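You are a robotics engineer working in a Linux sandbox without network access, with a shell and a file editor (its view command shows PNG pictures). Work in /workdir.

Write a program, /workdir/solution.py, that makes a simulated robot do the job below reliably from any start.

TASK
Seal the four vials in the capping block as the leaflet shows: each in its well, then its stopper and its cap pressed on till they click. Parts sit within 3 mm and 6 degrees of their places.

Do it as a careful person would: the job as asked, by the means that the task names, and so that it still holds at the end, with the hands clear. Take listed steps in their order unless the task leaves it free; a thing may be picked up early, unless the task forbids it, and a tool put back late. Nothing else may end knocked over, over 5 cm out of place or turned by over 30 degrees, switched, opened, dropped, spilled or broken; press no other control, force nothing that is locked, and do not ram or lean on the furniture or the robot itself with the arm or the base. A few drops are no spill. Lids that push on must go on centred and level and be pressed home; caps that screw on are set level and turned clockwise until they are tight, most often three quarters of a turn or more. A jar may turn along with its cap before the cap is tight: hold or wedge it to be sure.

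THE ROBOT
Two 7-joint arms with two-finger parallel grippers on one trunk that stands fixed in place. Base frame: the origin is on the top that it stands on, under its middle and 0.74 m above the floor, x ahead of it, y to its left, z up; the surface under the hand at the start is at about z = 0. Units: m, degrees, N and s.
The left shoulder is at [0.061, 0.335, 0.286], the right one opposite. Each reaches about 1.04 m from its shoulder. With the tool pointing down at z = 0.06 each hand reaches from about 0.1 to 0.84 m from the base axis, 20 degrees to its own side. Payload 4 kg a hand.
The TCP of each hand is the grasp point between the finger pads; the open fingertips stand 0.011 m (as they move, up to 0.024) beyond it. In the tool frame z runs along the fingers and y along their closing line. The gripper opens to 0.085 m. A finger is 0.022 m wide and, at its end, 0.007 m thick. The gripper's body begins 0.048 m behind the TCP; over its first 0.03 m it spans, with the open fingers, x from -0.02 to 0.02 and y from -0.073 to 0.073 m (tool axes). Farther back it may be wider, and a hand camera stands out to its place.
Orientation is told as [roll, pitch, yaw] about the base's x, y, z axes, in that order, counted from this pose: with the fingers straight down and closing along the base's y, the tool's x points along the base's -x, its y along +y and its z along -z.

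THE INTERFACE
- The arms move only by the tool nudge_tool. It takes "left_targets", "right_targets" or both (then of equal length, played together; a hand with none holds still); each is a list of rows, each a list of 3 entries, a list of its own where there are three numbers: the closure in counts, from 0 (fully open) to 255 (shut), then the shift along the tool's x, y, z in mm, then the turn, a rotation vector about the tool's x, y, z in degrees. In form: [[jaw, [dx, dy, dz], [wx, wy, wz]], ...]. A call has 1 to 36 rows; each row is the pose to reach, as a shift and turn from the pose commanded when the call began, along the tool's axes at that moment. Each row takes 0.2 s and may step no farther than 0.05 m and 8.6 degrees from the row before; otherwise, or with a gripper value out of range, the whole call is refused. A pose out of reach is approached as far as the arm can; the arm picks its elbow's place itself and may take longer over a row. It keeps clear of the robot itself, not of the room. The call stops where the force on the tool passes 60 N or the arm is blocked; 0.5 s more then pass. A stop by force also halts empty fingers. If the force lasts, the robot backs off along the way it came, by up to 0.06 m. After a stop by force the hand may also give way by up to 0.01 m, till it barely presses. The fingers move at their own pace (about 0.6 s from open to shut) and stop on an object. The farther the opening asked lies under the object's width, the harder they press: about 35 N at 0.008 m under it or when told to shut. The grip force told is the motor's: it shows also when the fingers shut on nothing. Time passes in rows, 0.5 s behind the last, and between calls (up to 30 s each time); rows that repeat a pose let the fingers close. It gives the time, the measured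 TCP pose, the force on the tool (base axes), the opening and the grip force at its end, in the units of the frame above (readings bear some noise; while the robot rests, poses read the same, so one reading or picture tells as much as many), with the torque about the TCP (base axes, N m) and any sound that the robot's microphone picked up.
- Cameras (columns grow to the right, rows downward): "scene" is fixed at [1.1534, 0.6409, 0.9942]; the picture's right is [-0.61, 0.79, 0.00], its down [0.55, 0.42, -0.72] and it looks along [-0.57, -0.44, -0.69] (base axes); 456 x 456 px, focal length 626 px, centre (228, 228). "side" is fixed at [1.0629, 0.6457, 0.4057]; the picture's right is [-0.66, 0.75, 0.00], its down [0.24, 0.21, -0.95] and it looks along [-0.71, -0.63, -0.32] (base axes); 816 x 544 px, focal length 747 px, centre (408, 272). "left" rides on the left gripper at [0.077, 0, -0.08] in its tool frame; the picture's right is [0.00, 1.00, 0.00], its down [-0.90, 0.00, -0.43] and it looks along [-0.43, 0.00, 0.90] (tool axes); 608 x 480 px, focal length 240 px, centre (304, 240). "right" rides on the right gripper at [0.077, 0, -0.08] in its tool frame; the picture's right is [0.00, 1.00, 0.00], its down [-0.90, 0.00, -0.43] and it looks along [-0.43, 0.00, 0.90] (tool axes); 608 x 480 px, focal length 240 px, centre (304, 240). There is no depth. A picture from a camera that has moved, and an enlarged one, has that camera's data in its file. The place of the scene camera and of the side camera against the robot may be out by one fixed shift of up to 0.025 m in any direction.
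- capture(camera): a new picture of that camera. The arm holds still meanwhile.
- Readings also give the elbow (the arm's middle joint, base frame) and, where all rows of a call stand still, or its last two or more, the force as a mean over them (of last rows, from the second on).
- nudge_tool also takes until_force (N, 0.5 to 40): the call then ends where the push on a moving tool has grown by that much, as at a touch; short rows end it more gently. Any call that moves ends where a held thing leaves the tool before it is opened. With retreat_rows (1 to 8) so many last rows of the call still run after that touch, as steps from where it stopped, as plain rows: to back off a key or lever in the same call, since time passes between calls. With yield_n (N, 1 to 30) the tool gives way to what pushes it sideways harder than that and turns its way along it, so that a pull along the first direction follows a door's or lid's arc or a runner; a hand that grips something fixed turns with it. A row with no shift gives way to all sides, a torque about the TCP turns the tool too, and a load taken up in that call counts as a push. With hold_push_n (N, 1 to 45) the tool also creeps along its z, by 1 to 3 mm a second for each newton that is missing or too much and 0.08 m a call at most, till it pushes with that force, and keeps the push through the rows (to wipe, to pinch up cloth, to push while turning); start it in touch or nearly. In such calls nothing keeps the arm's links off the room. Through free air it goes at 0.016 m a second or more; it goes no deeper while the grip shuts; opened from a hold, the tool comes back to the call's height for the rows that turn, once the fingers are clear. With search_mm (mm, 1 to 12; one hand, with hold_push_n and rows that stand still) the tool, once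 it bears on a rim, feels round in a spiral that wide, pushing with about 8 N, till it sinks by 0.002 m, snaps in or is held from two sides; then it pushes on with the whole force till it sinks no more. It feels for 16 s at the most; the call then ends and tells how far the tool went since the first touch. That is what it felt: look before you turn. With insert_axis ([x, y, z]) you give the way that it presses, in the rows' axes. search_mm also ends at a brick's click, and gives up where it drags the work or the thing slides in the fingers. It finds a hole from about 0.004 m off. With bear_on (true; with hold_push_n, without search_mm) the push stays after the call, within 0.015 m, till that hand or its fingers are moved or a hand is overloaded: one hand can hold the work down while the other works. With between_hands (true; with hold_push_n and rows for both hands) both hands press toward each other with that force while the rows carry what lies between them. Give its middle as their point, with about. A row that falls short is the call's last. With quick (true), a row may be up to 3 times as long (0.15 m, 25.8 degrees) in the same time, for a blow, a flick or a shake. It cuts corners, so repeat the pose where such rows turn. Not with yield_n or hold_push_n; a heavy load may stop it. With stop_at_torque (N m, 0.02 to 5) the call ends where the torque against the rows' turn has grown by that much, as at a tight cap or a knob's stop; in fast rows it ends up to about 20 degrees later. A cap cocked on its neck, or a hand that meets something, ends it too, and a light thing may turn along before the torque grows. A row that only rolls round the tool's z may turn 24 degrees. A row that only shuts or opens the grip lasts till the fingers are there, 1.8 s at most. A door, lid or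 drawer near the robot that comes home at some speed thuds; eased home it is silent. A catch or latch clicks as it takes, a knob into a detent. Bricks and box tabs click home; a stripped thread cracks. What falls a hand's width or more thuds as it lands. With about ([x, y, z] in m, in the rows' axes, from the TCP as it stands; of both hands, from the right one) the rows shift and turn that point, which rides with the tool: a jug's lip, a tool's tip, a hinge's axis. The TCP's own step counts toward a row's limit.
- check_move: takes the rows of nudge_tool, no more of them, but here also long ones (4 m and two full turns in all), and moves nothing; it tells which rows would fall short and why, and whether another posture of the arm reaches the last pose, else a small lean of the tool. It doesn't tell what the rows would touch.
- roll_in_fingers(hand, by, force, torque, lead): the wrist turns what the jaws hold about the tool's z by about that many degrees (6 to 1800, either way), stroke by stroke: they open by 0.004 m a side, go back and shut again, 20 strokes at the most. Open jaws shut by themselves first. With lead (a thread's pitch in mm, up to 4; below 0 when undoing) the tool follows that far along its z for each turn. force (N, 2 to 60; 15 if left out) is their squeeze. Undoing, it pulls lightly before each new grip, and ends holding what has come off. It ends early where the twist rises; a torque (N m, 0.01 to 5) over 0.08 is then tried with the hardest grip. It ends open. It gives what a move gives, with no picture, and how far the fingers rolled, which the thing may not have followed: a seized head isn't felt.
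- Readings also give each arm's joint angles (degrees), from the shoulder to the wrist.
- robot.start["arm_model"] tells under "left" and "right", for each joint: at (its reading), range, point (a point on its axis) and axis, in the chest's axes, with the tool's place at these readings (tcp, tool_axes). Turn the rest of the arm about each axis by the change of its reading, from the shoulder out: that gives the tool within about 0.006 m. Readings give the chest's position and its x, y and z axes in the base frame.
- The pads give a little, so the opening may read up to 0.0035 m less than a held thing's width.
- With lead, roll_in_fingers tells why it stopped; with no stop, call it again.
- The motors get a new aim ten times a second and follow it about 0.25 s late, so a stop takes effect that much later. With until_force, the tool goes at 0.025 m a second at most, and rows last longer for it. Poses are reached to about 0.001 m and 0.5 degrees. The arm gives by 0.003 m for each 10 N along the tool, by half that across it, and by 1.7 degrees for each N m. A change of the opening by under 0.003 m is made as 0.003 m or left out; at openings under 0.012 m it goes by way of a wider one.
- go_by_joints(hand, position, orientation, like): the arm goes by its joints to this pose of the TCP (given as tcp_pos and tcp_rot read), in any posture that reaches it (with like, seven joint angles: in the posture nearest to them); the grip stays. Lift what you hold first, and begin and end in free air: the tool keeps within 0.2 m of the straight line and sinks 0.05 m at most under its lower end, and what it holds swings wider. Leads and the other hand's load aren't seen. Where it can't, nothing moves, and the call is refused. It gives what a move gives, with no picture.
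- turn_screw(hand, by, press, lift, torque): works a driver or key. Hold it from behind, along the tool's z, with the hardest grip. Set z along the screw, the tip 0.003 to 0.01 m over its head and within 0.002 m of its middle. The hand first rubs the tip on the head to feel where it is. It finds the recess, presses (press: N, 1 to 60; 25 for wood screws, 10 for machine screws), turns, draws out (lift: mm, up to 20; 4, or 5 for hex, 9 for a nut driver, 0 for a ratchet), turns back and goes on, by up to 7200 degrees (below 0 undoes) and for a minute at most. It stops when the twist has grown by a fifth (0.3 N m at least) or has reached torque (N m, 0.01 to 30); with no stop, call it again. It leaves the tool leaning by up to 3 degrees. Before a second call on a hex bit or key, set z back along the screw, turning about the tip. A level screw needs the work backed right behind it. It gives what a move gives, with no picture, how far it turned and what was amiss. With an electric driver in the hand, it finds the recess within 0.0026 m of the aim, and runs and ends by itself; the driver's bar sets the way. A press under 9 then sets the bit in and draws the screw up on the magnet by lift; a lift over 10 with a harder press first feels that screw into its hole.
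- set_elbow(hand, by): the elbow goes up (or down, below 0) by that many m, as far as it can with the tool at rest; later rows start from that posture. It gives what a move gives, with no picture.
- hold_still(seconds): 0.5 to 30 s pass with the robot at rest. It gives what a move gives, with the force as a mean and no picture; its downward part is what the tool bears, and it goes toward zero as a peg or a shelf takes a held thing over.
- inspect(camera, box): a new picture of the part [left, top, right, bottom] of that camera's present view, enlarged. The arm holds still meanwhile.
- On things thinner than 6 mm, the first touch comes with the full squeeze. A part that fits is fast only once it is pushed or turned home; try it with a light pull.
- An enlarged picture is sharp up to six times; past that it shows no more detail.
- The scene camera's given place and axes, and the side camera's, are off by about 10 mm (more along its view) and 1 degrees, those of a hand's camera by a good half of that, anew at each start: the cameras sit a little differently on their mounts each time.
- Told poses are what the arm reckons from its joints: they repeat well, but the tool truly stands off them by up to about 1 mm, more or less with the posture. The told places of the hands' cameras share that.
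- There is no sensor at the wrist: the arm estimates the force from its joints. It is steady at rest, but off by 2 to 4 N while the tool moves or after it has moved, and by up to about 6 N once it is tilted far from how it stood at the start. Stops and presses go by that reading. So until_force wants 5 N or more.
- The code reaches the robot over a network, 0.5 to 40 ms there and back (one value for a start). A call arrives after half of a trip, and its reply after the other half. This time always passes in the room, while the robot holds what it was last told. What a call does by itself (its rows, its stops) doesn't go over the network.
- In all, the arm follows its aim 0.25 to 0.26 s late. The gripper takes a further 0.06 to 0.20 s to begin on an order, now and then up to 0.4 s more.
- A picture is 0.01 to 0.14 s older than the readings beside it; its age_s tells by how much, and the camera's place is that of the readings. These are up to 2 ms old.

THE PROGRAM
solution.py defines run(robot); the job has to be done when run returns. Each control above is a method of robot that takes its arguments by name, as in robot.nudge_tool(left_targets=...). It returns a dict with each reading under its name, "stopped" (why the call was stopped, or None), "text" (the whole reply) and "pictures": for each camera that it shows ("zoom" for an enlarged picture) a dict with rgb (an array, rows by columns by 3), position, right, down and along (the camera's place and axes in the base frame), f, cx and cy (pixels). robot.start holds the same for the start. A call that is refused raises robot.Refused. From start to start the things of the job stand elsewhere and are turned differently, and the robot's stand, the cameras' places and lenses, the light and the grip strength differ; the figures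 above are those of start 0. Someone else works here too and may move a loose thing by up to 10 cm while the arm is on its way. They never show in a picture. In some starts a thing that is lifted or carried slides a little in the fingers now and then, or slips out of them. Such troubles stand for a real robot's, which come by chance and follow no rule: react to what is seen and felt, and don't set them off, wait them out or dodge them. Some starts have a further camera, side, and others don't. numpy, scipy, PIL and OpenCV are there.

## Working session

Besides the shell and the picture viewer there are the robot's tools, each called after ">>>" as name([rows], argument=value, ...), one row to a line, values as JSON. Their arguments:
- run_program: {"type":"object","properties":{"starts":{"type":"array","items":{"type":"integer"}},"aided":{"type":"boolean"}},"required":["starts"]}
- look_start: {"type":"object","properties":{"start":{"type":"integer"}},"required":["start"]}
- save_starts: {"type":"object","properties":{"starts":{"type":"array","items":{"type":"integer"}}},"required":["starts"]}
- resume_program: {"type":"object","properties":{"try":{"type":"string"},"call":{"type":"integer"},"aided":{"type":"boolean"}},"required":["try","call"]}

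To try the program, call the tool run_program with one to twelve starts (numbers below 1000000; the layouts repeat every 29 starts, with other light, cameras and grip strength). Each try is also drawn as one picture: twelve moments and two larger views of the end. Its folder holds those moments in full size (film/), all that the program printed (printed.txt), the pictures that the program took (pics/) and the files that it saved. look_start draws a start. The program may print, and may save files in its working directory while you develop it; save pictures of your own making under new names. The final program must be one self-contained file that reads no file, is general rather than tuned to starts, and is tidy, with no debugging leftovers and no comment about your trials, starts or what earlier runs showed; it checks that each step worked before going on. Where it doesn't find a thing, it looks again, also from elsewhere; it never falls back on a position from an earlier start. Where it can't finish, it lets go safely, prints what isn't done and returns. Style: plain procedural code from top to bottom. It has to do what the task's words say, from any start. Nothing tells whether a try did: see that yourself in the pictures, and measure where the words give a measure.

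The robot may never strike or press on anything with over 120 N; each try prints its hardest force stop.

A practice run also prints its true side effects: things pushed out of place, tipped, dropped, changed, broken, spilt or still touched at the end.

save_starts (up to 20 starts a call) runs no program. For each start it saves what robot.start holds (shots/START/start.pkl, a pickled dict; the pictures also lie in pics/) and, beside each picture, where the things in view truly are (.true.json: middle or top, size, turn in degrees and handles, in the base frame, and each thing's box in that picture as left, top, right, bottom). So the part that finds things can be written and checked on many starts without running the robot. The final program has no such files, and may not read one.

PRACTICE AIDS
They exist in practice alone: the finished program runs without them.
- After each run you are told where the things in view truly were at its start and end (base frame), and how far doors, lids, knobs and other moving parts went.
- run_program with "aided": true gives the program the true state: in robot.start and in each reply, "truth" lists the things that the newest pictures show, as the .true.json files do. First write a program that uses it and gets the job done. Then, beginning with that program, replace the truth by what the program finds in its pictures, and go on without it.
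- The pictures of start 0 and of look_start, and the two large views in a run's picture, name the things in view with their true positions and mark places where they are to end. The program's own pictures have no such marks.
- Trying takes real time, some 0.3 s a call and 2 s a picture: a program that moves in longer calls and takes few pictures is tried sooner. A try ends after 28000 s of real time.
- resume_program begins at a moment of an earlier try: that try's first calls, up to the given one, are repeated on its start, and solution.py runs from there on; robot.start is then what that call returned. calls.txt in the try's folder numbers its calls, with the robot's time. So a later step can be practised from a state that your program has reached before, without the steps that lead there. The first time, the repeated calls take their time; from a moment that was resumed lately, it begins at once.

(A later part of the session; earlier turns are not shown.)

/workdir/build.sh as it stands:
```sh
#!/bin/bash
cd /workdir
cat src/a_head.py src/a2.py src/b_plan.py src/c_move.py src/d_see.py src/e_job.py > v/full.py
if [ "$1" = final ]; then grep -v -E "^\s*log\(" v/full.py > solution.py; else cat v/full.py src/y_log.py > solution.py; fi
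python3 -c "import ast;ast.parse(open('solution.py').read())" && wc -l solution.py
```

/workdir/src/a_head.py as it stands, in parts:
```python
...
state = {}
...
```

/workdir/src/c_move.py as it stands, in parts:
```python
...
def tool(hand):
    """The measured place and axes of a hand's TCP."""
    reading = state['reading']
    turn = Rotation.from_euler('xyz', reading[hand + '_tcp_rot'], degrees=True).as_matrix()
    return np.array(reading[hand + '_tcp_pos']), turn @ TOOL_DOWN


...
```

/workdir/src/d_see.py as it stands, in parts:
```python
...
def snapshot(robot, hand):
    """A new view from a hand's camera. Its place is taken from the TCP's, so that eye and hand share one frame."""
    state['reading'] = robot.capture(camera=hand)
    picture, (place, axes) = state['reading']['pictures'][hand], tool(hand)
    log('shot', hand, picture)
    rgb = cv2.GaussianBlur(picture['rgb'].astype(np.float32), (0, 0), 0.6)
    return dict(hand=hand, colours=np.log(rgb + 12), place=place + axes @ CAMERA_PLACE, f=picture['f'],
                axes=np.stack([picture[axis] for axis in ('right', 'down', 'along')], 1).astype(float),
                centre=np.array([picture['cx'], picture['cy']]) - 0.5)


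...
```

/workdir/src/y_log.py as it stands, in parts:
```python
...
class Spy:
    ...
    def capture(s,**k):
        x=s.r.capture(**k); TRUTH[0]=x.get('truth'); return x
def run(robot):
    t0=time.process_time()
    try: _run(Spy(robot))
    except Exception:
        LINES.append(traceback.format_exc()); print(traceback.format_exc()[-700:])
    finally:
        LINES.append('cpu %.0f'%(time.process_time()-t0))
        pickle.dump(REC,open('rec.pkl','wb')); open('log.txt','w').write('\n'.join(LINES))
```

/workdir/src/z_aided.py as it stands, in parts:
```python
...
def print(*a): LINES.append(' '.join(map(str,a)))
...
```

>>> run_program(starts=[29,33,36,44,48,49,52,57], aided=true)

```text
start 29: the program ran to its end; ended at 24 s after 15 calls; force stops 0; side effects: none; picture: runs/020_start29/film.png
truly, at the start (base frame, m): vial capping block middle [0.375, 0.1, 0.013], turned -180.0 degrees; large clear vial middle [0.501, -0.038, 0.044], turned 48.0 degrees; small amber vial middle [0.576, 0.259, 0.035], turned 58.0 degrees; small amber vial middle [0.699, 0.227, 0.035], turned 179.0 degrees; large clear vial middle [0.713, -0.037, 0.044], turned -5.0 degrees; orange vial stopper middle [0.517, 0.18, 0.006], turned 51.0 degrees; blue vial cap middle [0.27, -0.052, 0.007], turned -53.0 degrees; black vial stopper middle [0.134, -0.035, 0.006], turned 95.0 degrees; red vial cap middle [0.27, 0.203, 0.007], turned 113.0 degrees; black vial stopper middle [0.073, 0.067, 0.006], turned -173.0 degrees; red vial cap middle [0.184, 0.105, 0.007], turned 78.0 degrees; orange vial stopper middle [0.012, -0.083, 0.006], turned 58.0 degrees; blue vial cap middle [0.406, 0.195, 0.007], turned -58.0 degrees; vial sealing leaflet middle [0.39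, -0.241, 0.133], turned -174.0 degrees
truly, at the end (base frame, m): vial capping block middle [0.375, 0.1, 0.013], turned -180.0 degrees; large clear vial middle [0.501, -0.038, 0.044], turned 48.0 degrees; small amber vial middle [0.576, 0.259, 0.035], turned 58.0 degrees; small amber vial middle [0.699, 0.227, 0.035], turned 179.0 degrees; large clear vial middle [0.713, -0.037, 0.044], turned -5.0 degrees; orange vial stopper middle [0.517, 0.18, 0.006], turned 51.0 degrees; blue vial cap middle [0.27, -0.052, 0.007], turned -53.0 degrees; black vial stopper middle [0.134, -0.035, 0.006], turned 95.0 degrees; red vial cap middle [0.27, 0.203, 0.007], turned 113.0 degrees; black vial stopper middle [0.073, 0.067, 0.006], turned -173.0 degrees; red vial cap middle [0.184, 0.105, 0.007], turned 78.0 degrees; orange vial stopper middle [0.012, -0.083, 0.006], turned 58.0 degrees; blue vial cap middle [0.406, 0.195, 0.007], turned -58.0 degrees; vial sealing leaflet middle [0.39, -0.241, 0.133], turned -174.0 degrees
ST_STOP[0] * SIDE[hand], FIRST_STOP[1])]
                                                            ~~~~~~~~~~~~^^^^^^^^^^^^^^^^^^^^^^^^^^^^^^^^^^^^^^^^^^^^^^^^^^^^^^^^
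  File "solution.py", line 883, in turned_views
    yield snapshot(robot, hand)
          ~~~~~~~~^^^^^^^^^^^^^
  File "solution.py", line 648, in snapshot
    picture, (place, axes) = state['reading']['pictures'][hand], tool(hand)
                                                                 ~~~~^^^^^^
  File "solution.py", line 490, in tool
    turn = Rotation.from_euler('xyz', reading[hand + '_tcp_rot'], degrees=True).as_matrix()
                                      ~~~~~~~^^^^^^^^^^^^^^^^^^^
KeyError: 'left_tcp_rot'

start 33: the program ran to its end; ended at 14 s after 13 calls; force stops 0; side effects: none; picture: runs/020_start33/film.png
truly, at the start (base frame, m): vial capping block middle [0.002, -0.565, 0.013], turned 85.0 degrees; large clear vial middle [0.277, -0.334, 0.044], turned 9.0 degrees; small amber vial middle [0.297, -0.238, 0.035], turned 26.0 degrees; small amber vial middle [0.188, -0.391, 0.035], turned -116.0 degrees; large clear vial middle [-0.021, -0.229, 0.044], turned 164.0 degrees; orange vial stopper middle [0.152, -0.516, 0.006], turned -125.0 degrees; blue vial cap middle [0.117, -0.64, 0.007], turned -58.0 degrees; black vial stopper middle [0.153, -0.26, 0.006], turned -47.0 degrees; red vial cap middle [0.19, -0.726, 0.007], turned -81.0 degrees; black vial stopper middle [0.243, -0.489, 0.006], turned 124.0 degrees; red vial cap middle [0.237, -0.596, 0.007], turned 38.0 degrees; orange vial stopper middle [0.409, -0.756, 0.006], turned -147.0 degrees; blue vial cap middle [0.358, -0.479, 0.007], turned 26.0 degrees; cracked brown pump rotor middle [0.37, 0.015, 0.018], turned -90.0 degrees; syrup pump leaflet middle [0.549, 0.195, 0.133], turned -90.0 degrees; white pump rotor middle [0.37, 0.105, 0.018],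 turned -90.0 degrees
truly, at the end (base frame, m): vial capping block middle [0.002, -0.565, 0.013], turned 85.0 degrees; large clear vial middle [0.277, -0.334, 0.044], turned 9.0 degrees; small amber vial middle [0.297, -0.238, 0.035], turned 26.0 degrees; small amber vial middle [0.188, -0.391, 0.035], turned -116.0 degrees; large clear vial middle [-0.021, -0.229, 0.044], turned 164.0 degrees; orange vial stopper middle [0.152, -0.516, 0.006], turned -125.0 degrees; blue vial cap middle [0.117, -0.64, 0.007], turned -58.0 degrees; black vial stopper middle [0.153, -0.26, 0.006], turned -47.0 degrees; red vial cap middle [0.19, -0.726, 0.007], turned -81.0 degrees; black vial stopper middle [0.243, -0.489, 0.006], turned 124.0 degrees; red vial cap middle [0.237, -0.596, 0.007], turned 38.0 degrees; orange vial stopper middle [0.409, -0.756, 0.006], turned -147.0 degrees; blue vial cap middle [0.358, -0.479, 0.007], turned 26.0 degrees; syrup pump leaflet middle [0.549, 0.195, 0.133], turned -90.0 degrees; brass pump nut middle [0.37, 0.235, 0.007], turned 180.0 degrees; brass pump nut middle [0.37, 0.175, 0.007], turned 180.0 degrees
ST_STOP[0] * SIDE[hand], FIRST_STOP[1])]
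                                                            ~~~~~~~~~~~~^^^^^^^^^^^^^^^^^^^^^^^^^^^^^^^^^^^^^^^^^^^^^^^^^^^^^^^^
  File "solution.py", line 883, in turned_views
    yield snapshot(robot, hand)
          ~~~~~~~~^^^^^^^^^^^^^
  File "solution.py", line 648, in snapshot
    picture, (place, axes) = state['reading']['pictures'][hand], tool(hand)
                                                                 ~~~~^^^^^^
  File "solution.py", line 490, in tool
    turn = Rotation.from_euler('xyz', reading[hand + '_tcp_rot'], degrees=True).as_matrix()
                                      ~~~~~~~^^^^^^^^^^^^^^^^^^^
KeyError: 'left_tcp_rot'

start 36: the program ran to its end; ended at 25 s after 15 calls; force stops 0; side effects: none; picture: runs/020_start36/film.png
truly, at the start (base frame, m): vial capping block middle [0.169, 0.001, 0.013], turned -94.0 degrees; large clear vial middle [0.274, 0.12, 0.044], turned -105.0 degrees; small amber vial middle [0.326, 0.033, 0.035], turned 114.0 degrees; small amber vial middle [0.038, 0.236, 0.035], turned 27.0 degrees; large clear vial middle [0.309, 0.226, 0.044], turned 57.0 degrees; orange vial stopper middle [0.341, -0.124, 0.006], turned -158.0 degrees; blue vial cap middle [0.317, -0.334, 0.007], turned -7.0 degrees; black vial stopper middle [0.192, 0.198, 0.006], turned 40.0 degrees; red vial cap middle [0.07, -0.206, 0.007], turned 134.0 degrees; black vial stopper middle [0.287, -0.075, 0.006], turned 24.0 degrees; red vial cap middle [0.266, -0.21, 0.007], turned 115.0 degrees; orange vial stopper middle [0.195, -0.18, 0.006], turned 31.0 degrees; blue vial cap middle [0.29, -0.271, 0.007], turned -102.0 degrees; vial sealing leaflet middle [0.557, 0.034, 0.133], turned -87.0 degrees
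truly, at the end (base frame, m): vial capping block middle [0.169, 0.001, 0.013], turned -94.0 degrees; large clear vial middle [0.274, 0.12, 0.044], turned -105.0 degrees; small amber vial middle [0.326, 0.033, 0.035], turned 114.0 degrees; small amber vial middle [0.038, 0.236, 0.035], turned 27.0 degrees; large clear vial middle [0.309, 0.226, 0.044], turned 57.0 degrees; orange vial stopper middle [0.341, -0.124, 0.006], turned -158.0 degrees; blue vial cap middle [0.317, -0.334, 0.007], turned -7.0 degrees; black vial stopper middle [0.192, 0.198, 0.006], turned 40.0 degrees; red vial cap middle [0.07, -0.206, 0.007], turned 134.0 degrees; black vial stopper middle [0.287, -0.075, 0.006], turned 24.0 degrees; red vial cap middle [0.266, -0.21, 0.007], turned 115.0 degrees; orange vial stopper middle [0.195, -0.18, 0.006], turned 31.0 degrees; blue vial cap middle [0.29, -0.271, 0.007], turned -102.0 degrees; vial sealing leaflet middle [0.557, 0.034, 0.133], turned -87.0 degrees; cracked brown pump rotor middle [0.37, 0.415, 0.018], turned -90.0 degrees; white pump rotor middle [0.2, 0.43, 0.018], turned -90.0 degrees
ST_STOP[0] * SIDE[hand], FIRST_STOP[1])]
                                                            ~~~~~~~~~~~~^^^^^^^^^^^^^^^^^^^^^^^^^^^^^^^^^^^^^^^^^^^^^^^^^^^^^^^^
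  File "solution.py", line 883, in turned_views
    yield snapshot(robot, hand)
          ~~~~~~~~^^^^^^^^^^^^^
  File "solution.py", line 648, in snapshot
    picture, (place, axes) = state['reading']['pictures'][hand], tool(hand)
                                                                 ~~~~^^^^^^
  File "solution.py", line 490, in tool
    turn = Rotation.from_euler('xyz', reading[hand + '_tcp_rot'], degrees=True).as_matrix()
                                      ~~~~~~~^^^^^^^^^^^^^^^^^^^
KeyError: 'left_tcp_rot'

start 44: the program ran to its end; ended at 11 s after 13 calls; force stops 0; side effects: none; picture: runs/020_start44/film.png
truly, at the start (base frame, m): vial capping block middle [0.225, -0.405, 0.013], turned -83.0 degrees; large clear vial middle [0.336, -0.248, 0.044], turned -28.0 degrees; small amber vial middle [0.248, -0.093, 0.035], turned -51.0 degrees; small amber vial middle [0.142, -0.096, 0.035], turned 112.0 degrees; large clear vial middle [0.382, -0.362, 0.044], turned 141.0 degrees; orange vial stopper middle [0.374, -0.508, 0.006], turned 165.0 degrees; blue vial cap middle [0.327, -0.617, 0.007], turned 173.0 degrees; black vial stopper middle [0.097, -0.25, 0.006], turned 42.0 degrees; red vial cap middle [0.36, -0.455, 0.007], turned 179.0 degrees; black vial stopper middle [0.131, -0.802, 0.006], turned 24.0 degrees; red vial cap middle [0.149, -0.702, 0.007], turned 143.0 degrees; orange vial stopper middle [0.23, -0.651, 0.006], turned 29.0 degrees; blue vial cap middle [0.304, -0.775, 0.007], turned -88.0 degrees; vial sealing leaflet middle [0.556, -0.497, 0.133], turned -84.0 degrees; cracked brown pump rotor middle [0.37, 0.015, 0.018], turned -90.0 degrees; white pump rotor middle [0.37, 0.105, 0.018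], turned -90.0 degrees
truly, at the end (base frame, m): vial capping block middle [0.225, -0.405, 0.013], turned -83.0 degrees; large clear vial middle [0.336, -0.248, 0.044], turned -28.0 degrees; small amber vial middle [0.248, -0.093, 0.035], turned -51.0 degrees; small amber vial middle [0.142, -0.096, 0.035], turned 112.0 degrees; large clear vial middle [0.382, -0.362, 0.044], turned 141.0 degrees; orange vial stopper middle [0.374, -0.508, 0.006], turned 165.0 degrees; blue vial cap middle [0.327, -0.617, 0.007], turned 173.0 degrees; black vial stopper middle [0.097, -0.25, 0.006], turned 42.0 degrees; red vial cap middle [0.36, -0.455, 0.007], turned 179.0 degrees; black vial stopper middle [0.131, -0.802, 0.006], turned 24.0 degrees; red vial cap middle [0.149, -0.702, 0.007], turned 143.0 degrees; orange vial stopper middle [0.23, -0.651, 0.006], turned 29.0 degrees; blue vial cap middle [0.304, -0.775, 0.007], turned -88.0 degrees; syrup pump leaflet middle [0.549, 0.195, 0.133], turned -90.0 degrees; brass pump nut middle [0.37, 0.235, 0.007], turned 180.0 degrees; brass pump nut middle [0.37, 0.175, 0.007], turned 180.0 degrees
ST_STOP[0] * SIDE[hand], FIRST_STOP[1])]
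                                                            ~~~~~~~~~~~~^^^^^^^^^^^^^^^^^^^^^^^^^^^^^^^^^^^^^^^^^^^^^^^^^^^^^^^^
  File "solution.py", line 883, in turned_views
    yield snapshot(robot, hand)
          ~~~~~~~~^^^^^^^^^^^^^
  File "solution.py", line 648, in snapshot
    picture, (place, axes) = state['reading']['pictures'][hand], tool(hand)
                                                                 ~~~~^^^^^^
  File "solution.py", line 490, in tool
    turn = Rotation.from_euler('xyz', reading[hand + '_tcp_rot'], degrees=True).as_matrix()
                                      ~~~~~~~^^^^^^^^^^^^^^^^^^^
KeyError: 'left_tcp_rot'

start 48: the program ran to its end; ended at 9 s after 13 calls; force stops 0; side effects: none; picture: runs/020_start48/film.png
truly, at the start (base frame, m): vial capping block middle [0.206, 0.043, 0.013], turned -92.0 degrees; large clear vial middle [0.194, 0.421, 0.044], turned -127.0 degrees; small amber vial middle [0.342, 0.173, 0.035], turned -23.0 degrees; small amber vial middle [0.231, 0.327, 0.035], turned 21.0 degrees; large clear vial middle [0.32, 0.333, 0.044], turned 81.0 degrees; orange vial stopper middle [0.078, 0.018, 0.006], turned 172.0 degrees; blue vial cap middle [0.336, 0.081, 0.007], turned 30.0 degrees; black vial stopper middle [0.35, -0.082, 0.006], turned -16.0 degrees; red vial cap middle [0.32, -0.154, 0.007], turned 142.0 degrees; black vial stopper middle [0.199, 0.237, 0.006], turned -78.0 degrees; red vial cap middle [0.047, -0.228, 0.007], turned -73.0 degrees; orange vial stopper middle [0.065, 0.171, 0.006], turned -126.0 degrees; blue vial cap middle [0.108, -0.164, 0.007], turned 56.0 degrees; vial sealing leaflet middle [0.529, 0.054, 0.133], turned -91.0 degrees;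 cracked brown pump rotor middle [0.37, 0.515, 0.018], turned -90.0 degrees; white pump rotor middle [0.37, 0.605, 0.018], turned -90.0 degrees
truly, at the end (base frame, m): vial capping block middle [0.206, 0.043, 0.013], turned -92.0 degrees; large clear vial middle [0.194, 0.421, 0.044], turned -127.0 degrees; small amber vial middle [0.342, 0.173, 0.035], turned -23.0 degrees; small amber vial middle [0.231, 0.327, 0.035], turned 21.0 degrees; large clear vial middle [0.32, 0.333, 0.044], turned 81.0 degrees; orange vial stopper middle [0.078, 0.018, 0.006], turned 172.0 degrees; blue vial cap middle [0.336, 0.081, 0.007], turned 30.0 degrees; black vial stopper middle [0.35, -0.082, 0.006], turned -16.0 degrees; red vial cap middle [0.32, -0.154, 0.007], turned 142.0 degrees; black vial stopper middle [0.199, 0.237, 0.006], turned -78.0 degrees; red vial cap middle [0.047, -0.228, 0.007], turned -73.0 degrees; orange vial stopper middle [0.065, 0.171, 0.006], turned -126.0 degrees; blue vial cap middle [0.108, -0.164, 0.007], turned 56.0 degrees; vial sealing leaflet middle [0.529, 0.054, 0.133], turned -91.0 degrees
ST_STOP[0] * SIDE[hand], FIRST_STOP[1])]
                                                            ~~~~~~~~~~~~^^^^^^^^^^^^^^^^^^^^^^^^^^^^^^^^^^^^^^^^^^^^^^^^^^^^^^^^
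  File "solution.py", line 883, in turned_views
    yield snapshot(robot, hand)
          ~~~~~~~~^^^^^^^^^^^^^
  File "solution.py", line 648, in snapshot
    picture, (place, axes) = state['reading']['pictures'][hand], tool(hand)
                                                                 ~~~~^^^^^^
  File "solution.py", line 490, in tool
    turn = Rotation.from_euler('xyz', reading[hand + '_tcp_rot'], degrees=True).as_matrix()
                                      ~~~~~~~^^^^^^^^^^^^^^^^^^^
KeyError: 'left_tcp_rot'

start 49: the program ran to its end; ended at 10 s after 13 calls; force stops 0; side effects: none; picture: runs/020_start49/film.png
truly, at the start (base frame, m): vial capping block middle [0.237, -0.432, 0.013], turned -90.0 degrees; large clear vial middle [0.168, -0.043, 0.044], turned -100.0 degrees; small amber vial middle [0.341, -0.343, 0.035], turned 174.0 degrees; small amber vial middle [0.094, -0.238, 0.035], turned 124.0 degrees; large clear vial middle [0.307, -0.185, 0.044], turned 33.0 degrees; orange vial stopper middle [0.158, -0.337, 0.006], turned 110.0 degrees; blue vial cap middle [0.361, -0.446, 0.007], turned 65.0 degrees; black vial stopper middle [0.21, -0.126, 0.006], turned 108.0 degrees; red vial cap middle [0.167, -0.772, 0.007], turned 179.0 degrees; black vial stopper middle [0.122, -0.636, 0.006], turned -98.0 degrees; red vial cap middle [0.141, -0.425, 0.007], turned -168.0 degrees; orange vial stopper middle [0.219, -0.607, 0.006], turned -164.0 degrees; blue vial cap middle [0.072, -0.766, 0.007], turned -74.0 degrees; vial sealing leaflet middle [0.555, -0.506, 0.133], turned -83.0 degrees; syrup pump leaflet middle [0.549, 0.195, 0.133], turned -90.0 degrees; cracked brown pump rotor middle [0.37, 0.015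, 0.018], turned -90.0 degrees
truly, at the end (base frame, m): vial capping block middle [0.237, -0.432, 0.013], turned -90.0 degrees; large clear vial middle [0.168, -0.043, 0.044], turned -100.0 degrees; small amber vial middle [0.341, -0.343, 0.035], turned 174.0 degrees; small amber vial middle [0.094, -0.238, 0.035], turned 124.0 degrees; large clear vial middle [0.307, -0.185, 0.044], turned 33.0 degrees; orange vial stopper middle [0.158, -0.337, 0.006], turned 110.0 degrees; blue vial cap middle [0.361, -0.446, 0.007], turned 65.0 degrees; black vial stopper middle [0.21, -0.126, 0.006], turned 108.0 degrees; red vial cap middle [0.167, -0.772, 0.007], turned 179.0 degrees; black vial stopper middle [0.122, -0.636, 0.006], turned -98.0 degrees; red vial cap middle [0.141, -0.425, 0.007], turned -168.0 degrees; orange vial stopper middle [0.219, -0.607, 0.006], turned -164.0 degrees; blue vial cap middle [0.072, -0.766, 0.007], turned -74.0 degrees; syrup pump leaflet middle [0.549, 0.195, 0.133], turned -90.0 degrees; brass pump nut middle [0.37, 0.235, 0.007], turned 180.0 degrees; brass pump nut middle [0.37, 0.175, 0.007], turned 180.0 degrees
ST_STOP[0] * SIDE[hand], FIRST_STOP[1])]
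                                                            ~~~~~~~~~~~~^^^^^^^^^^^^^^^^^^^^^^^^^^^^^^^^^^^^^^^^^^^^^^^^^^^^^^^^
  File "solution.py", line 883, in turned_views
    yield snapshot(robot, hand)
          ~~~~~~~~^^^^^^^^^^^^^
  File "solution.py", line 648, in snapshot
    picture, (place, axes) = state['reading']['pictures'][hand], tool(hand)
                                                                 ~~~~^^^^^^
  File "solution.py", line 490, in tool
    turn = Rotation.from_euler('xyz', reading[hand + '_tcp_rot'], degrees=True).as_matrix()
                                      ~~~~~~~^^^^^^^^^^^^^^^^^^^
KeyError: 'left_tcp_rot'

start 52: the program ran to its end; ended at 11 s after 13 calls; force stops 0; side effects: none; picture: runs/020_start52/film.png
truly, at the start (base frame, m): vial capping block middle [0.205, -0.006, 0.013], turned -97.0 degrees; large clear vial middle [0.295, 0.198, 0.044], turned 139.0 degrees; small amber vial middle [0.072, 0.23, 0.035], turned 121.0 degrees; small amber vial middle [0.344, 0.03, 0.035], turned 17.0 degrees; large clear vial middle [0.087, 0.096, 0.044], turned -139.0 degrees; orange vial stopper middle [0.083, -0.112, 0.006], turned 125.0 degrees; blue vial cap middle [0.286, -0.409, 0.007], turned 59.0 degrees; black vial stopper middle [0.304, -0.187, 0.006], turned 93.0 degrees; red vial cap middle [0.385, -0.045, 0.007], turned -174.0 degrees; black vial stopper middle [0.332, -0.239, 0.006], turned 144.0 degrees; red vial cap middle [0.097, -0.031, 0.007], turned 106.0 degrees; orange vial stopper middle [0.322, -0.12, 0.006], turned 16.0 degrees; blue vial cap middle [0.121, -0.235, 0.007], turned -63.0 degrees; vial sealing leaflet middle [0.554, 0.006, 0.133], turned -82.0 degrees
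truly, at the end (base frame, m): vial capping block middle [0.205, -0.006, 0.013], turned -97.0 degrees; large clear vial middle [0.295, 0.198, 0.044], turned 139.0 degrees; small amber vial middle [0.072, 0.23, 0.035], turned 121.0 degrees; small amber vial middle [0.344, 0.03, 0.035], turned 17.0 degrees; large clear vial middle [0.087, 0.096, 0.044], turned -139.0 degrees; orange vial stopper middle [0.083, -0.112, 0.006], turned 125.0 degrees; blue vial cap middle [0.286, -0.409, 0.007], turned 59.0 degrees; black vial stopper middle [0.304, -0.187, 0.006], turned 93.0 degrees; red vial cap middle [0.385, -0.045, 0.007], turned -174.0 degrees; black vial stopper middle [0.332, -0.239, 0.006], turned 144.0 degrees; red vial cap middle [0.097, -0.031, 0.007], turned 106.0 degrees; orange vial stopper middle [0.322, -0.12, 0.006], turned 16.0 degrees; blue vial cap middle [0.121, -0.235, 0.007], turned -63.0 degrees; cracked brown pump rotor middle [0.37, 0.415, 0.018], turned -90.0 degrees; vial sealing leaflet middle [0.554, 0.006, 0.133], turned -82.0 degrees; white pump rotor middle [0.2, 0.43, 0.018], turned -90.0 degrees
ST_STOP[0] * SIDE[hand], FIRST_STOP[1])]
                                                            ~~~~~~~~~~~~^^^^^^^^^^^^^^^^^^^^^^^^^^^^^^^^^^^^^^^^^^^^^^^^^^^^^^^^
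  File "solution.py", line 883, in turned_views
    yield snapshot(robot, hand)
          ~~~~~~~~^^^^^^^^^^^^^
  File "solution.py", line 648, in snapshot
    picture, (place, axes) = state['reading']['pictures'][hand], tool(hand)
                                                                 ~~~~^^^^^^
  File "solution.py", line 490, in tool
    turn = Rotation.from_euler('xyz', reading[hand + '_tcp_rot'], degrees=True).as_matrix()
                                      ~~~~~~~^^^^^^^^^^^^^^^^^^^
KeyError: 'left_tcp_rot'

start 57: the program ran to its end; ended at 13 s after 15 calls; force stops 0; side effects: none; picture: runs/020_start57/film.png
truly, at the start (base frame, m): vial capping block middle [0.127, 0.112, 0.013], turned 100.0 degrees; large clear vial middle [0.34, 0.136, 0.044], turned -126.0 degrees; small amber vial middle [0.264, 0.419, 0.035], turned 146.0 degrees; small amber vial middle [0.248, 0.208, 0.035], turned -89.0 degrees; large clear vial middle [0.103, 0.425, 0.044], turned 7.0 degrees; orange vial stopper middle [0.262, 0.344, 0.006], turned 21.0 degrees; blue vial cap middle [0.32, -0.287, 0.007], turned -31.0 degrees; black vial stopper middle [0.133, -0.162, 0.006], turned 172.0 degrees; red vial cap middle [0.247, -0.096, 0.007], turned -83.0 degrees; black vial stopper middle [0.302, -0.062, 0.006], turned 127.0 degrees; red vial cap middle [0.182, -0.313, 0.007], turned 172.0 degrees; orange vial stopper middle [0.373, 0.029, 0.006], turned 28.0 degrees; blue vial cap middle [0.298, 0.028, 0.007], turned -147.0 degrees; vial sealing leaflet middle [0.524, 0.136, 0.133], turned -85.0 degrees; cracked brown pump rotor middle [0.37, 0.515, 0.018], turned -90.0 degrees; white pump rotor middle [0.37, 0.605, 0.018], turned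 -90.0 degrees
truly, at the end (base frame, m): vial capping block middle [0.127, 0.112, 0.013], turned 100.0 degrees; large clear vial middle [0.34, 0.136, 0.044], turned -126.0 degrees; small amber vial middle [0.264, 0.419, 0.035], turned 146.0 degrees; small amber vial middle [0.248, 0.208, 0.035], turned -89.0 degrees; large clear vial middle [0.103, 0.425, 0.044], turned 7.0 degrees; orange vial stopper middle [0.262, 0.344, 0.006], turned 21.0 degrees; blue vial cap middle [0.32, -0.287, 0.007], turned -31.0 degrees; black vial stopper middle [0.133, -0.162, 0.006], turned 172.0 degrees; red vial cap middle [0.247, -0.096, 0.007], turned -83.0 degrees; black vial stopper middle [0.302, -0.062, 0.006], turned 127.0 degrees; red vial cap middle [0.182, -0.313, 0.007], turned 172.0 degrees; orange vial stopper middle [0.373, 0.029, 0.006], turned 28.0 degrees; blue vial cap middle [0.298, 0.028, 0.007], turned -147.0 degrees; vial sealing leaflet middle [0.524, 0.136, 0.133], turned -85.0 degrees
ST_STOP[0] * SIDE[hand], FIRST_STOP[1])]
                                                            ~~~~~~~~~~~~^^^^^^^^^^^^^^^^^^^^^^^^^^^^^^^^^^^^^^^^^^^^^^^^^^^^^^^^
  File "solution.py", line 883, in turned_views
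    yield snapshot(robot, hand)
          ~~~~~~~~^^^^^^^^^^^^^
  File "solution.py", line 648, in snapshot
    picture, (place, axes) = state['reading']['pictures'][hand], tool(hand)
                                                                 ~~~~^^^^^^
  File "solution.py", line 490, in tool
    turn = Rotation.from_euler('xyz', reading[hand + '_tcp_rot'], degrees=True).as_matrix()
                                      ~~~~~~~^^^^^^^^^^^^^^^^^^^
KeyError: 'left_tcp_rot'
```

```bash
cd /workdir && python3 - <<'E'
def sub(f,a,b):
    s=open(f).read(); assert a in s,(f,a); open(f,'w').write(s.replace(a,b,1))
sub('src/d_see.py',"""    state['reading'] = robot.capture(camera=hand)
    picture, (place, axes) = state['reading']['pictures'][hand], tool(hand)
""","""    picture, (place, axes) = robot.capture(camera=hand)['pictures'][hand], tool(hand)
""")
sub('src/y_log.py',"print(traceback.format_exc()[-700:])","print('CRASH',traceback.format_exc()[-100:])")
E
./build.sh; grep -h -E "JOINTS|UNTW" runs/020_start{29,36}/log.txt
```

```text
1241 solution.py
  JOINTS right [ 43.   17.6  -1.6  77.3   0.5  85.  135.4] [ 44.34  17.73   0.    77.22   0.    85.05 135.66]
  JOINTS left [119.8 -45.3  68.1  93.6  42.7 102.7 131.9] [  -3.34    6.07    0.     92.12    0.     81.72 -176.66]
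  UNTWISTED left 19.00 [   0.     2.1    0.2   89.1    0.1   88.7 -119.8]
  JOINTS right [ 27.    0.    5.3  98.7  -0.1  81.4 150.5] [ 22.    -0.1    0.    98.72   0.    81.38 150.  ]
  JOINTS left [  11.2    0.3  -10.5   98.4    0.    81.5 -149.8] [  22.     -0.1     0.     98.72    0.     81.38 -150.  ]
  JOINTS left [ 22.9  25.7 -20.9  67.3   8.9  88.6 137.9] [ 35.25  24.18   0.    67.67   0.    88.15 144.75]
  JOINTS right [ -54.4   39.3 -100.    88.7   39.    97.4  137.4] [  -1.04    7.7     0.     90.22    0.     82.08 -179.06]
  UNTWISTED right 19.40 [  -9.6    2.4   -9.8   89.     0.4   88.7 -120.1]
  JOINTS left [  5.1   0.4 -16.8  98.2   0.2  81.3 150.1] [ 22.    -0.1    0.    98.72   0.    81.38 150.  ]
  JOINTS right [   1.9    0.4  -19.9   98.1    0.1   81.2 -150.1] [  22.     -0.1     0.     98.72    0.     81.38 -150.  ]
```

>>> run_program(starts=[29,33], aided=true)

```text
start 29: the program ran to its end; ended at 382 s after 338 calls; force stops 0; side effects: none; picture: runs/021_start29/film.png
truly, at the start (base frame, m): vial capping block middle [0.375, 0.1, 0.013], turned -180.0 degrees; large clear vial middle [0.501, -0.038, 0.044], turned 48.0 degrees; small amber vial middle [0.576, 0.259, 0.035], turned 58.0 degrees; small amber vial middle [0.699, 0.227, 0.035], turned 179.0 degrees; large clear vial middle [0.713, -0.037, 0.044], turned -5.0 degrees; orange vial stopper middle [0.517, 0.18, 0.006], turned 51.0 degrees; blue vial cap middle [0.27, -0.052, 0.007], turned -53.0 degrees; black vial stopper middle [0.134, -0.035, 0.006], turned 95.0 degrees; red vial cap middle [0.27, 0.203, 0.007], turned 113.0 degrees; black vial stopper middle [0.073, 0.067, 0.006], turned -173.0 degrees; red vial cap middle [0.184, 0.105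, 0.007], turned 78.0 degrees; orange vial stopper middle [0.012, -0.083, 0.006], turned 58.0 degrees; blue vial cap middle [0.406, 0.195, 0.007], turned -58.0 degrees; vial sealing leaflet middle [0.39, -0.241, 0.133], turned -174.0 degrees
truly, at the end (base frame, m): vial capping block middle [0.375, 0.1, 0.013], turned 180.0 degrees; large clear vial middle [0.478, 0.1, 0.05], turned 55.0 degrees; small amber vial middle [0.41, 0.1, 0.041], turned 29.0 degrees; small amber vial middle [0.341, 0.1, 0.041], turned 148.0 degrees; large clear vial middle [0.274, 0.1, 0.05], turned 25.0 degrees; orange vial stopper middle [0.478, 0.1, 0.092], turned 44.0 degrees; blue vial cap middle [0.274, 0.101, 0.096], turned -46.0 degrees; black vial stopper middle [0.41, 0.1, 0.074], turned 140.0 degrees; red vial cap middle [0.41, 0.1, 0.076], turned 97.0 degrees; black vial stopper middle [0.341, 0.1, 0.074], turned 168.0 degrees; red vial cap middle [0.341, 0.1, 0.076], turned 63.0 degrees; orange vial stopper middle [0.274, 0.1, 0.092], turned 109.0 degrees; blue vial cap middle [0.478, 0.1, 0.094], turned -65.0 degrees
All four vials are sealed.

start 33: the program ran to its end; ended at 535 s after 448 calls; force stops 0; side effects: none; picture: runs/021_start33/film.png
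truly, at the start (base frame, m): vial capping block middle [0.002, -0.565, 0.013], turned 85.0 degrees; large clear vial middle [0.277, -0.334, 0.044], turned 9.0 degrees; small amber vial middle [0.297, -0.238, 0.035], turned 26.0 degrees; small amber vial middle [0.188, -0.391, 0.035], turned -116.0 degrees; large clear vial middle [-0.021, -0.229, 0.044], turned 164.0 degrees; orange vial stopper middle [0.152, -0.516, 0.006], turned -125.0 degrees; blue vial cap middle [0.117, -0.64, 0.007], turned -58.0 degrees; black vial stopper middle [0.153, -0.26, 0.006], turned -47.0 degrees; red vial cap middle [0.19, -0.726, 0.007], turned -81.0 degrees; black vial stopper middle [0.243, -0.489, 0.006], turned 124.0 degrees; red vial cap middle [0.237, -0.596, 0.007], turned 38.0 degrees; orange vial stopper middle [0.409, -0.756, 0.006], turned -147.0 degrees; blue vial cap middle [0.358, -0.479, 0.007], turned 26.0 degrees; cracked brown pump rotor middle [0.37, 0.015, 0.018], turned -90.0 degrees; syrup pump leaflet middle [0.549, 0.195, 0.133], turned -90.0 degrees; white pump rotor middle [0.37, 0.105, 0.018], turned -90.0 degrees
truly, at the end (base frame, m): vial capping block middle [0.002, -0.565, 0.013], turned 85.0 degrees; large clear vial middle [0.259, -0.345, 0.024], turned -52.0 degrees; small amber vial middle [0.297, -0.238, 0.035], turned 26.0 degrees; small amber vial middle [0.26, -0.679, 0.035], turned -122.0 degrees; large clear vial middle [-0.021, -0.229, 0.044], turned 164.0 degrees; orange vial stopper middle [0.152, -0.516, 0.006], turned -125.0 degrees; blue vial cap middle [0.117, -0.64, 0.007], turned -58.0 degrees; black vial stopper middle [0.1, -0.12, 0.006], turned -47.0 degrees; red vial cap middle [0.19, -0.726, 0.007], turned -81.0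 degrees; black vial stopper middle [0.243, -0.489, 0.006], turned 124.0 degrees; red vial cap middle [0.237, -0.596, 0.007], turned 38.0 degrees; orange vial stopper middle [0.409, -0.756, 0.006], turned -147.0 degrees; blue vial cap middle [0.358, -0.479, 0.007], turned 26.0 degrees
Stopped: not found again: clear vial
Not done in well 1: vial, stopper, cap
Not done in well 2: vial, stopper, cap
Not done in well 3: vial, stopper, cap
Not done in well 4: vial, stopper, cap
```

```bash
cd /workdir && grep -n -v -E "shot|STOCK|elbow|check" runs/021_start33/log.txt | cut -c1-150 | awk -F: '$1>100' | head -90
```

```text
103:  PLAN black stopper [ 0.154 -0.26 ] None left -12 172.50 172.50 3.83 [ 0.1  -0.12]
104: 176.3 r n15  -> [  0.317  -0.636   0.44  130.      0.   ] err [-0.2  0.2 -0.8] F[0.3, 0.4, 2.1] w0.0000 g26 elb0.005  
105: 180.8 l n15  -> [  0.325   0.117   0.25  191.436  -8.048] err [0.8 0.6 0. ] F[-0.6, 0.0, -0.6] w0.0437 g0 elb0.037  
106: 185.2 l n15  -> [  0.161  -0.261   0.092 172.5   -12.   ] err [ 0.6 -0.2  0.8] F[0.3, 0.5, -0.1] w0.0437 g0 elb0.081  
108:  PICK black stopper [ 0.154 -0.26 ] [ 0.153 -0.26 ]
109: 186.2 l n2  -> [  0.157  -0.26    0.046 172.5   -12.   ] err [-0.4  0.4 -0.4] F[0.8, -0.3, -0.1] w0.0437 g0 elb0.083  
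111:  AGAIN [-0.486  0.224] 0.63 True
112: 187.5 l n3 {'until_force': 12} -> [  0.157  -0.26    0.03  172.5   -12.   ] err [-0.1 -0.1  0.3] F[-0.4, -1.2, 0.8] w0.0437 g0 elb0.080  
113: 189.2 l n1  -> [  0.157  -0.26    0.03  172.5   -12.   ] err [-0.2  0.1 -0. ] F[-0.2, -1.5, 0.7] w0.0256 g26 elb0.080  
115:  INHAND left [0.069 0.966] 0.48 TRUE [-0.4  0.3  0.1] tilt 0
116: 190.2 l n2  -> [  0.157  -0.26    0.046 172.5   -12.   ] err [0.5 0.2 0.8] F[-0.7, -0.1, -1.4] w0.0256 g28 elb0.082  
117: 192.6 l n8  -> [  0.107  -0.121   0.092 172.5   -12.   ] err [ 0.4 -0.3 -0.1] F[0.9, 0.5, 0.0] w0.0256 g26 elb0.100  
119: 195.1 l n2  -> [  0.103  -0.12    0.048 172.5   -12.   ] err [0.1 0.1 0.5] F[-0.5, 0.1, -1.1] w0.0256 g26 elb0.035  
120: 196.9 l n5 {'until_force': 7} -> [  0.103  -0.12    0.028 172.5   -12.   ] err [ 0.5 -0.3  1.6] F[0.8, 0.2, 1.1] w0.0256 g26 elb0.036 stopped in 
121:  LOWER left 0.12
122: 198.1 l n1  -> [  0.104  -0.121   0.03  172.5   -12.   ] err [ 0.   0.  -0.1] F[0.8, 0.0, 0.4] w0.0376 g0 elb0.036  
123: 199.6 l n4  -> [  0.104  -0.121   0.092 172.5   -12.   ] err [0.  0.  0.1] F[0.0, 0.9, -1.8] w0.0376 g0 elb0.032  
124:  PLAN amber vial [ 0.148 -0.449] None right -33 127.50 120.00 5.30 [ 0.26 -0.68]
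125: 213.3 l n15  -> [  0.317   0.106   0.35  191.114  -8.115] err [-1.1  1.3 -0.3] F[-0.5, -0.2, -0.5] w0.0000 g28 elb0.002  
126: 217.6 l n15  -> [  0.317   0.636   0.44  230.      0.   ] err [-0.  -0.8  0.2] F[-0.2, -0.2, -0.8] w0.0000 g27 elb0.051  
127: 220.4 r n10  -> [  0.169  -0.477   0.143 127.5   -33.   ] err [-0.6  0.4  0.2] F[2.3, -0.2, -0.1] w0.0588 g0 elb0.003  
129:  PICK amber vial [ 0.148 -0.449] [ 0.147 -0.45 ]
130: 228.9 r n2  -> [  0.147  -0.45    0.104 127.5   -33.   ] err [-0.7 -0.3 -0.2] F[-1.3, -0.5, 0.2] w0.0588 g0 elb0.002  
132:  AGAIN [-0.616  0.616] 0.50 True
133: 231.6 r n9 {'until_force': 12} -> [  0.147  -0.45    0.052 127.5   -33.   ] err [ 0.1 -0.2  0.4] F[0.0, -0.4, 2.2] w0.0588 g0 elb0.002  
134: 233.2 r n1  -> [  0.147  -0.45    0.052 127.5   -33.   ] err [ 0.  -0.3  0.5] F[0.3, 0.4, 1.1] w0.0415 g33 elb0.001  
136:  INHAND right [4.2  0.11] 0.33 TRUE [-1.   0.2  0.7] tilt 0
137: 235.1 r n5  -> [  0.147  -0.45    0.104 127.5   -33.   ] err [ 0.6 -0.3  0.7] F[1.0, 0.0, -0.4] w0.0415 g33 elb0.002  
138: 237.6 r n9  -> [  0.278  -0.71    0.143 120.    -33.   ] err [-0.8 -0.4 -0.3] F[0.5, 2.0, 2.4] w0.0415 g33 elb0.010  
139: 238.8 r n3  -> [  0.26  -0.68   0.07 120.   -33.  ] err [ 0.3  0.2 -0.4] F[1.9, 0.5, 0.0] w0.0415 g33 elb0.011  
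140: 240.3 r n5 {'until_force': 7} -> [  0.26   -0.68    0.051 120.    -33.   ] err [-0.   0.1  1.7] F[1.2, 1.6, 5.5] w0.0415 g34 elb0.012  
141:  LOWER right 0.20
142: 241.7 r n1  -> [  0.26   -0.68    0.051 120.    -33.   ] err [-0.1  0.2  1.6] F[1.5, 1.0, 2.5] w0.0524 g0 elb0.012  
143: 243.2 r n5  -> [  0.26   -0.68    0.143 120.    -33.   ] err [ 0.2 -0.5  0.2] F[0.9, -0.4, 0.4] w0.0524 g0 elb0.013  
144:  PLAN amber vial [ 0.26 -0.68] 2 right 0 120.00 75.00 1.23 [-0.001 -0.599]
145: 250.4 r n5  -> [  0.255  -0.671   0.15  120.      0.   ] err [ 0.5  0.  -0.6] F[1.0, 0.3, -1.8] w0.0583 g0 elb0.008  
147:  PICK amber vial [ 0.26 -0.68] None
148: 255.1 r n19  -> [  0.26   -0.68    0.35  269.745   0.   ] err [-0.2  0.4 -0.6] F[0.6, -0.4, -0.6] w0.0000 g27 elb0.035  
151: 257.4 r n8  -> [  0.26   -0.68    0.35  209.745   0.   ] err [ 0.2 -0.1 -0.4] F[-0.3, -0.2, -0.6] w0.0000 g26 elb0.022  
154:  PLAN clear vial [ 0.277 -0.334] 3 right -12 -180.00 82.50 1.69 [-0.007 -0.667]
155: 266.4 r n10  -> [  0.284  -0.334   0.168 180.    -12.   ] err [-0.6 -0.3  0.1] F[-0.5, 0.6, 0.2] w0.0648 g0 elb0.040  
157:  PICK clear vial [ 0.277 -0.334] [ 0.278 -0.334]
158: 267.5 r n2  -> [   0.278   -0.334    0.122 -180.     -12.   ] err [-0.6 -0.8  0.1] F[0.2, 0.0, -0.4] w0.0648 g0 elb0.055  
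160:  AGAIN [-0.204 -0.271] 0.60 True
161: 270.8 r n11 {'until_force': 12} -> [   0.278   -0.334    0.06  -180.     -12.   ] err [-0.2 -0.4  0.5] F[-0.4, -0.1, 0.5] w0.0648 g0 elb0.061  
162: 273.0 r n1  -> [   0.278   -0.334    0.06  -180.     -12.   ] err [0.6 0.5 0.5] F[-0.1, -0.8, 0.1] w0.0484 g33 elb0.061  
164:  INHAND right [-0.77 -0.  ] 0.36 TRUE [-0.8  0.   0.2] tilt 0
165: 275.1 r n6  -> [   0.278   -0.334    0.122 -180.     -12.   ] err [-0.4  0.3 -0.1] F[-1.2, 0.3, -0.6] w0.0484 g33 elb0.050  
166: 277.1 r n16  -> [ -0.008  -0.674   0.106  82.5   -12.   ] err [194. 223.  44.] F[0.1, 0.3, 0.6] w0.0415 g0 elb0.188 stopped in row 7 (right hand)
167: 277.9 r n1  -> [  0.186  -0.451   0.15  138.679 -12.1  ] err [0.2 0.2 0. ] F[0.0, 0.5, -0.2] w0.0595 g0 elb0.011  
168: 278.8 r n2  -> [  0.186  -0.451   0.18  138.679 -12.1  ] err [0.  0.3 1. ] F[-1.9, 0.9, -2.4] w0.0595 g0 elb0.007  
169: 283.8 r n21  -> [  0.277  -0.538   0.35  286.207   0.   ] err [-0.3 -0.4 -0.3] F[-0.1, -0.2, -0.7] w0.0000 g25 elb0.004  
172: 286.3 r n8  -> [  0.277  -0.538   0.35  226.207   0.   ] err [ 0.1  0.1 -0.9] F[-0.1, -0.5, 1.0] w0.0000 g25 elb0.004  
175: 288.9 r n8  -> [  0.277  -0.538   0.35  166.207   0.   ] err [ 0.  -0.7 -0.1] F[0.7, -0.8, -0.1] w0.0000 g25 elb0.004  
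178: 291.4 r n8  -> [  0.277  -0.538   0.35  106.207   0.   ] err [0.1 0.3 0. ] F[-0.3, 1.0, 0.2] w0.0000 g25 elb0.004  
181: 293.9 r n8  -> [ 0.277 -0.538  0.35  46.207  0.   ] err [0.  0.5 0.6] F[-0.9, 1.4, -0.6] w0.0000 g25 elb0.004  
184: 296.4 r n8  -> [  0.277  -0.538   0.35  -13.793   0.   ] err [-0.4 -0.1 -0.2] F[-0.8, 0.2, -0.4] w0.0000 g25 elb0.004  
187: 297.5 r n1  -> [  0.293  -0.563   0.35  -15.      0.   ] err [ 0.2 -0.5  0. ] F[-0.8, -0.5, -0.7] w0.0000 g25 elb0.007  
190: 299.8 r n8  -> [ 0.293 -0.563  0.35  45.     0.   ] err [0.4 0.1 0.2] F[-0.9, 0.4, -1.0] w0.0000 g24 elb0.008  
193: 302.1 r n8  -> [  0.293  -0.563   0.35  105.      0.   ] err [0.3 0.  0. ] F[-0.7, -1.8, 1.1] w0.0000 g26 elb0.007  
196: 304.4 r n8  -> [  0.293  -0.563   0.35  165.      0.   ] err [-0.   0.2 -0.2] F[0.5, -0.4, 1.5] w0.0000 g25 elb0.007  
199: 306.6 r n8  -> [  0.293  -0.563   0.35  225.      0.   ] err [0.3 0.2 0. ] F[-0.3, -0.9, -0.1] w0.0000 g25 elb0.007  
202: 308.9 r n8  -> [  0.293  -0.563   0.35  285.      0.   ] err [-0.  -0.3 -0.2] F[0.5, 0.9, 1.3] w0.0000 g25 elb0.008  
205: 312.1 r n8  -> [  0.008  -0.625   0.35  230.      0.   ] err [-0.   0.1 -0.3] F[0.3, -0.9, 1.9] w0.0000 g25 elb0.011  
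208: 315.4 r n8  -> [  0.008  -0.625   0.35  170.      0.   ] err [-0.5  0.6  0.6] F[1.5, 1.4, -1.0] w0.0000 g25 elb0.011  
211: 317.9 r n8  -> [  0.008  -0.625   0.35  110.      0.   ] err [ 0.4  0.  -0.1] F[-0.7, -0.2, 0.3] w0.0000 g26 elb0.011  
214: 320.5 r n8  -> [ 0.008 -0.625  0.35  50.     0.   ] err [-0.1 -0.5 -0.1] F[-0.3, -0.7, 0.2] w0.0000 g25 elb0.011  
217: 323.0 r n8  -> [  0.008  -0.625   0.35  -10.      0.   ] err [-0.2 -0.1  0.5] F[-0.1, -0.6, 0.2] w0.0000 g25 elb0.011  
220: 325.5 r n8  -> [  0.008  -0.625   0.35  -70.      0.   ] err [-0.2 -0.1  0.3] F[0.8, -0.6, 0.2] w0.0000 g25 elb0.011  
223: 329.9 r n17  -> [ 0.347 -0.214  0.35  52.     0.   ] err [-0.1  0.7  0.6] F[-1.5, -1.6, 0.4] w0.0000 g25 elb0.007  
226: 332.5 r n8  -> [  0.347  -0.214   0.35  112.      0.   ] err [-0.1  0.3  0.4] F[-0.2, -1.4, -0.9] w0.0000 g25 elb0.009  
229: 335.0 r n8  -> [  0.347  -0.214   0.35  172.      0.   ] err [ 0.2 -0.2  0.1] F[2.0, 1.2, 0.4] w0.0000 g25 elb0.007  
232: 337.5 r n8  -> [  0.347  -0.214   0.35  232.      0.   ] err [ 0.2 -0.2 -0.2] F[0.7, 1.3, 0.1] w0.0000 g25 elb0.007  
235: 340.0 r n8  -> [  0.347  -0.214   0.35  292.      0.   ] err [-0.1  0.1  0.3] F[1.0, -0.8, 0.3] w0.0000 g25 elb0.008  
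238: 342.5 r n8  -> [  0.347  -0.214   0.35  352.      0.   ] err [-0.   0.2  0. ] F[-1.3, 1.2, 1.1] w0.0000 g24 elb0.007  
241: 344.8 r n6  -> [  0.201  -0.065   0.35  392.      0.   ] err [-0.  -0.4 -0.1] F[-0.3, -1.3, -0.3] w0.0000 g25 elb0.002  
244: 347.4 r n8  -> [  0.201  -0.065   0.35  332.      0.   ] err [ 0.3 -0.1  0.4] F[-0.6, 0.0, 0.1] w0.0000 g25 elb0.001  
247: 349.9 r n8  -> [  0.201  -0.065   0.35  272.      0.   ] err [ 0.5  0.6 -0.1] F[-0.7, -1.9, 0.3] w0.0000 g25 elb0.001  
250: 352.5 r n8  -> [  0.201  -0.065   0.35  212.      0.   ] err [-0.1  0.2 -0.3] F[-0.7, 0.0, -0.5] w0.0000 g25 elb0.002  
253: 355.0 r n8  -> [  0.201  -0.065   0.35  152.      0.   ] err [ 0.2  0.3 -0.4] F[0.0, -1.1, -0.8] w0.0000 g25 elb0.004  
256: 357.6 r n8  -> [ 0.201 -0.065  0.35  92.     0.   ] err [ 0.1 -0.2  0.2] F[-0.4, -0.3, 0.9] w0.0000 g25 elb0.002  
259: 361.4 r n14  -> [  0.276  -0.538   0.35  -14.      0.   ] err [-1.3 -0.3  0. ] F[0.3, -0.4, -0.2] w0.0000 g25 elb0.006  
260: 365.4 r n14  -> [  -0.2    -0.48    0.35 -120.      0.  ] err [0.4 0.1 1.9] F[-1.1, -1.2, -0.2] w0.0000 g25 elb0.038  
263: 368.7 r n8  -> [ -0.2   -0.48   0.35 -60.     0.  ] err [0.3 0.1 0.7] F[-0.5, -0.5, -1.1] w0.0000 g25 elb0.059  
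266: 371.2 r n8  -> [-0.2  -0.48  0.35  0.    0.  ] err [-0.4  0.5  0.6] F[-0.3, 0.3, 0.0] w0.0000 g25 elb0.115  
270: 375.7 r n8  -> [-0.2  -0.48  0.35 60.    0.  ] err [0.2 0.2 0. ] F[-0.6, 1.4, 0.3] w0.0000 g25 elb0.036  
273: 378.2 r n8  -> [ -0.2   -0.48   0.35 120.     0.  ] err [ 0.3 -0.1  0.2] F[-0.7, -0.8, 0.2] w0.0000 g25 elb0.043  
276: 380.8 r n8  -> [ -0.2   -0.48   0.35 180.     0.  ] err [ 0.  -0.2  0. ] F[0.0, -0.6, 0.2] w0.0000 g24 elb0.081  
279: 384.7 r n14  -> [  0.278  -0.535   0.35  286.687   0.   ] err [ 0.  -1.1  0.1] F[0.1, -0.6, 0.3] w0.0000 g25 elb0.011  
280: 388.8 r n14  -> [  0.577  -0.142   0.35  350.      0.   ] err [-0.  -0.7  1.2] F[-2.3, -1.7, 0.0] w0.0000 g25 elb0.024  
```

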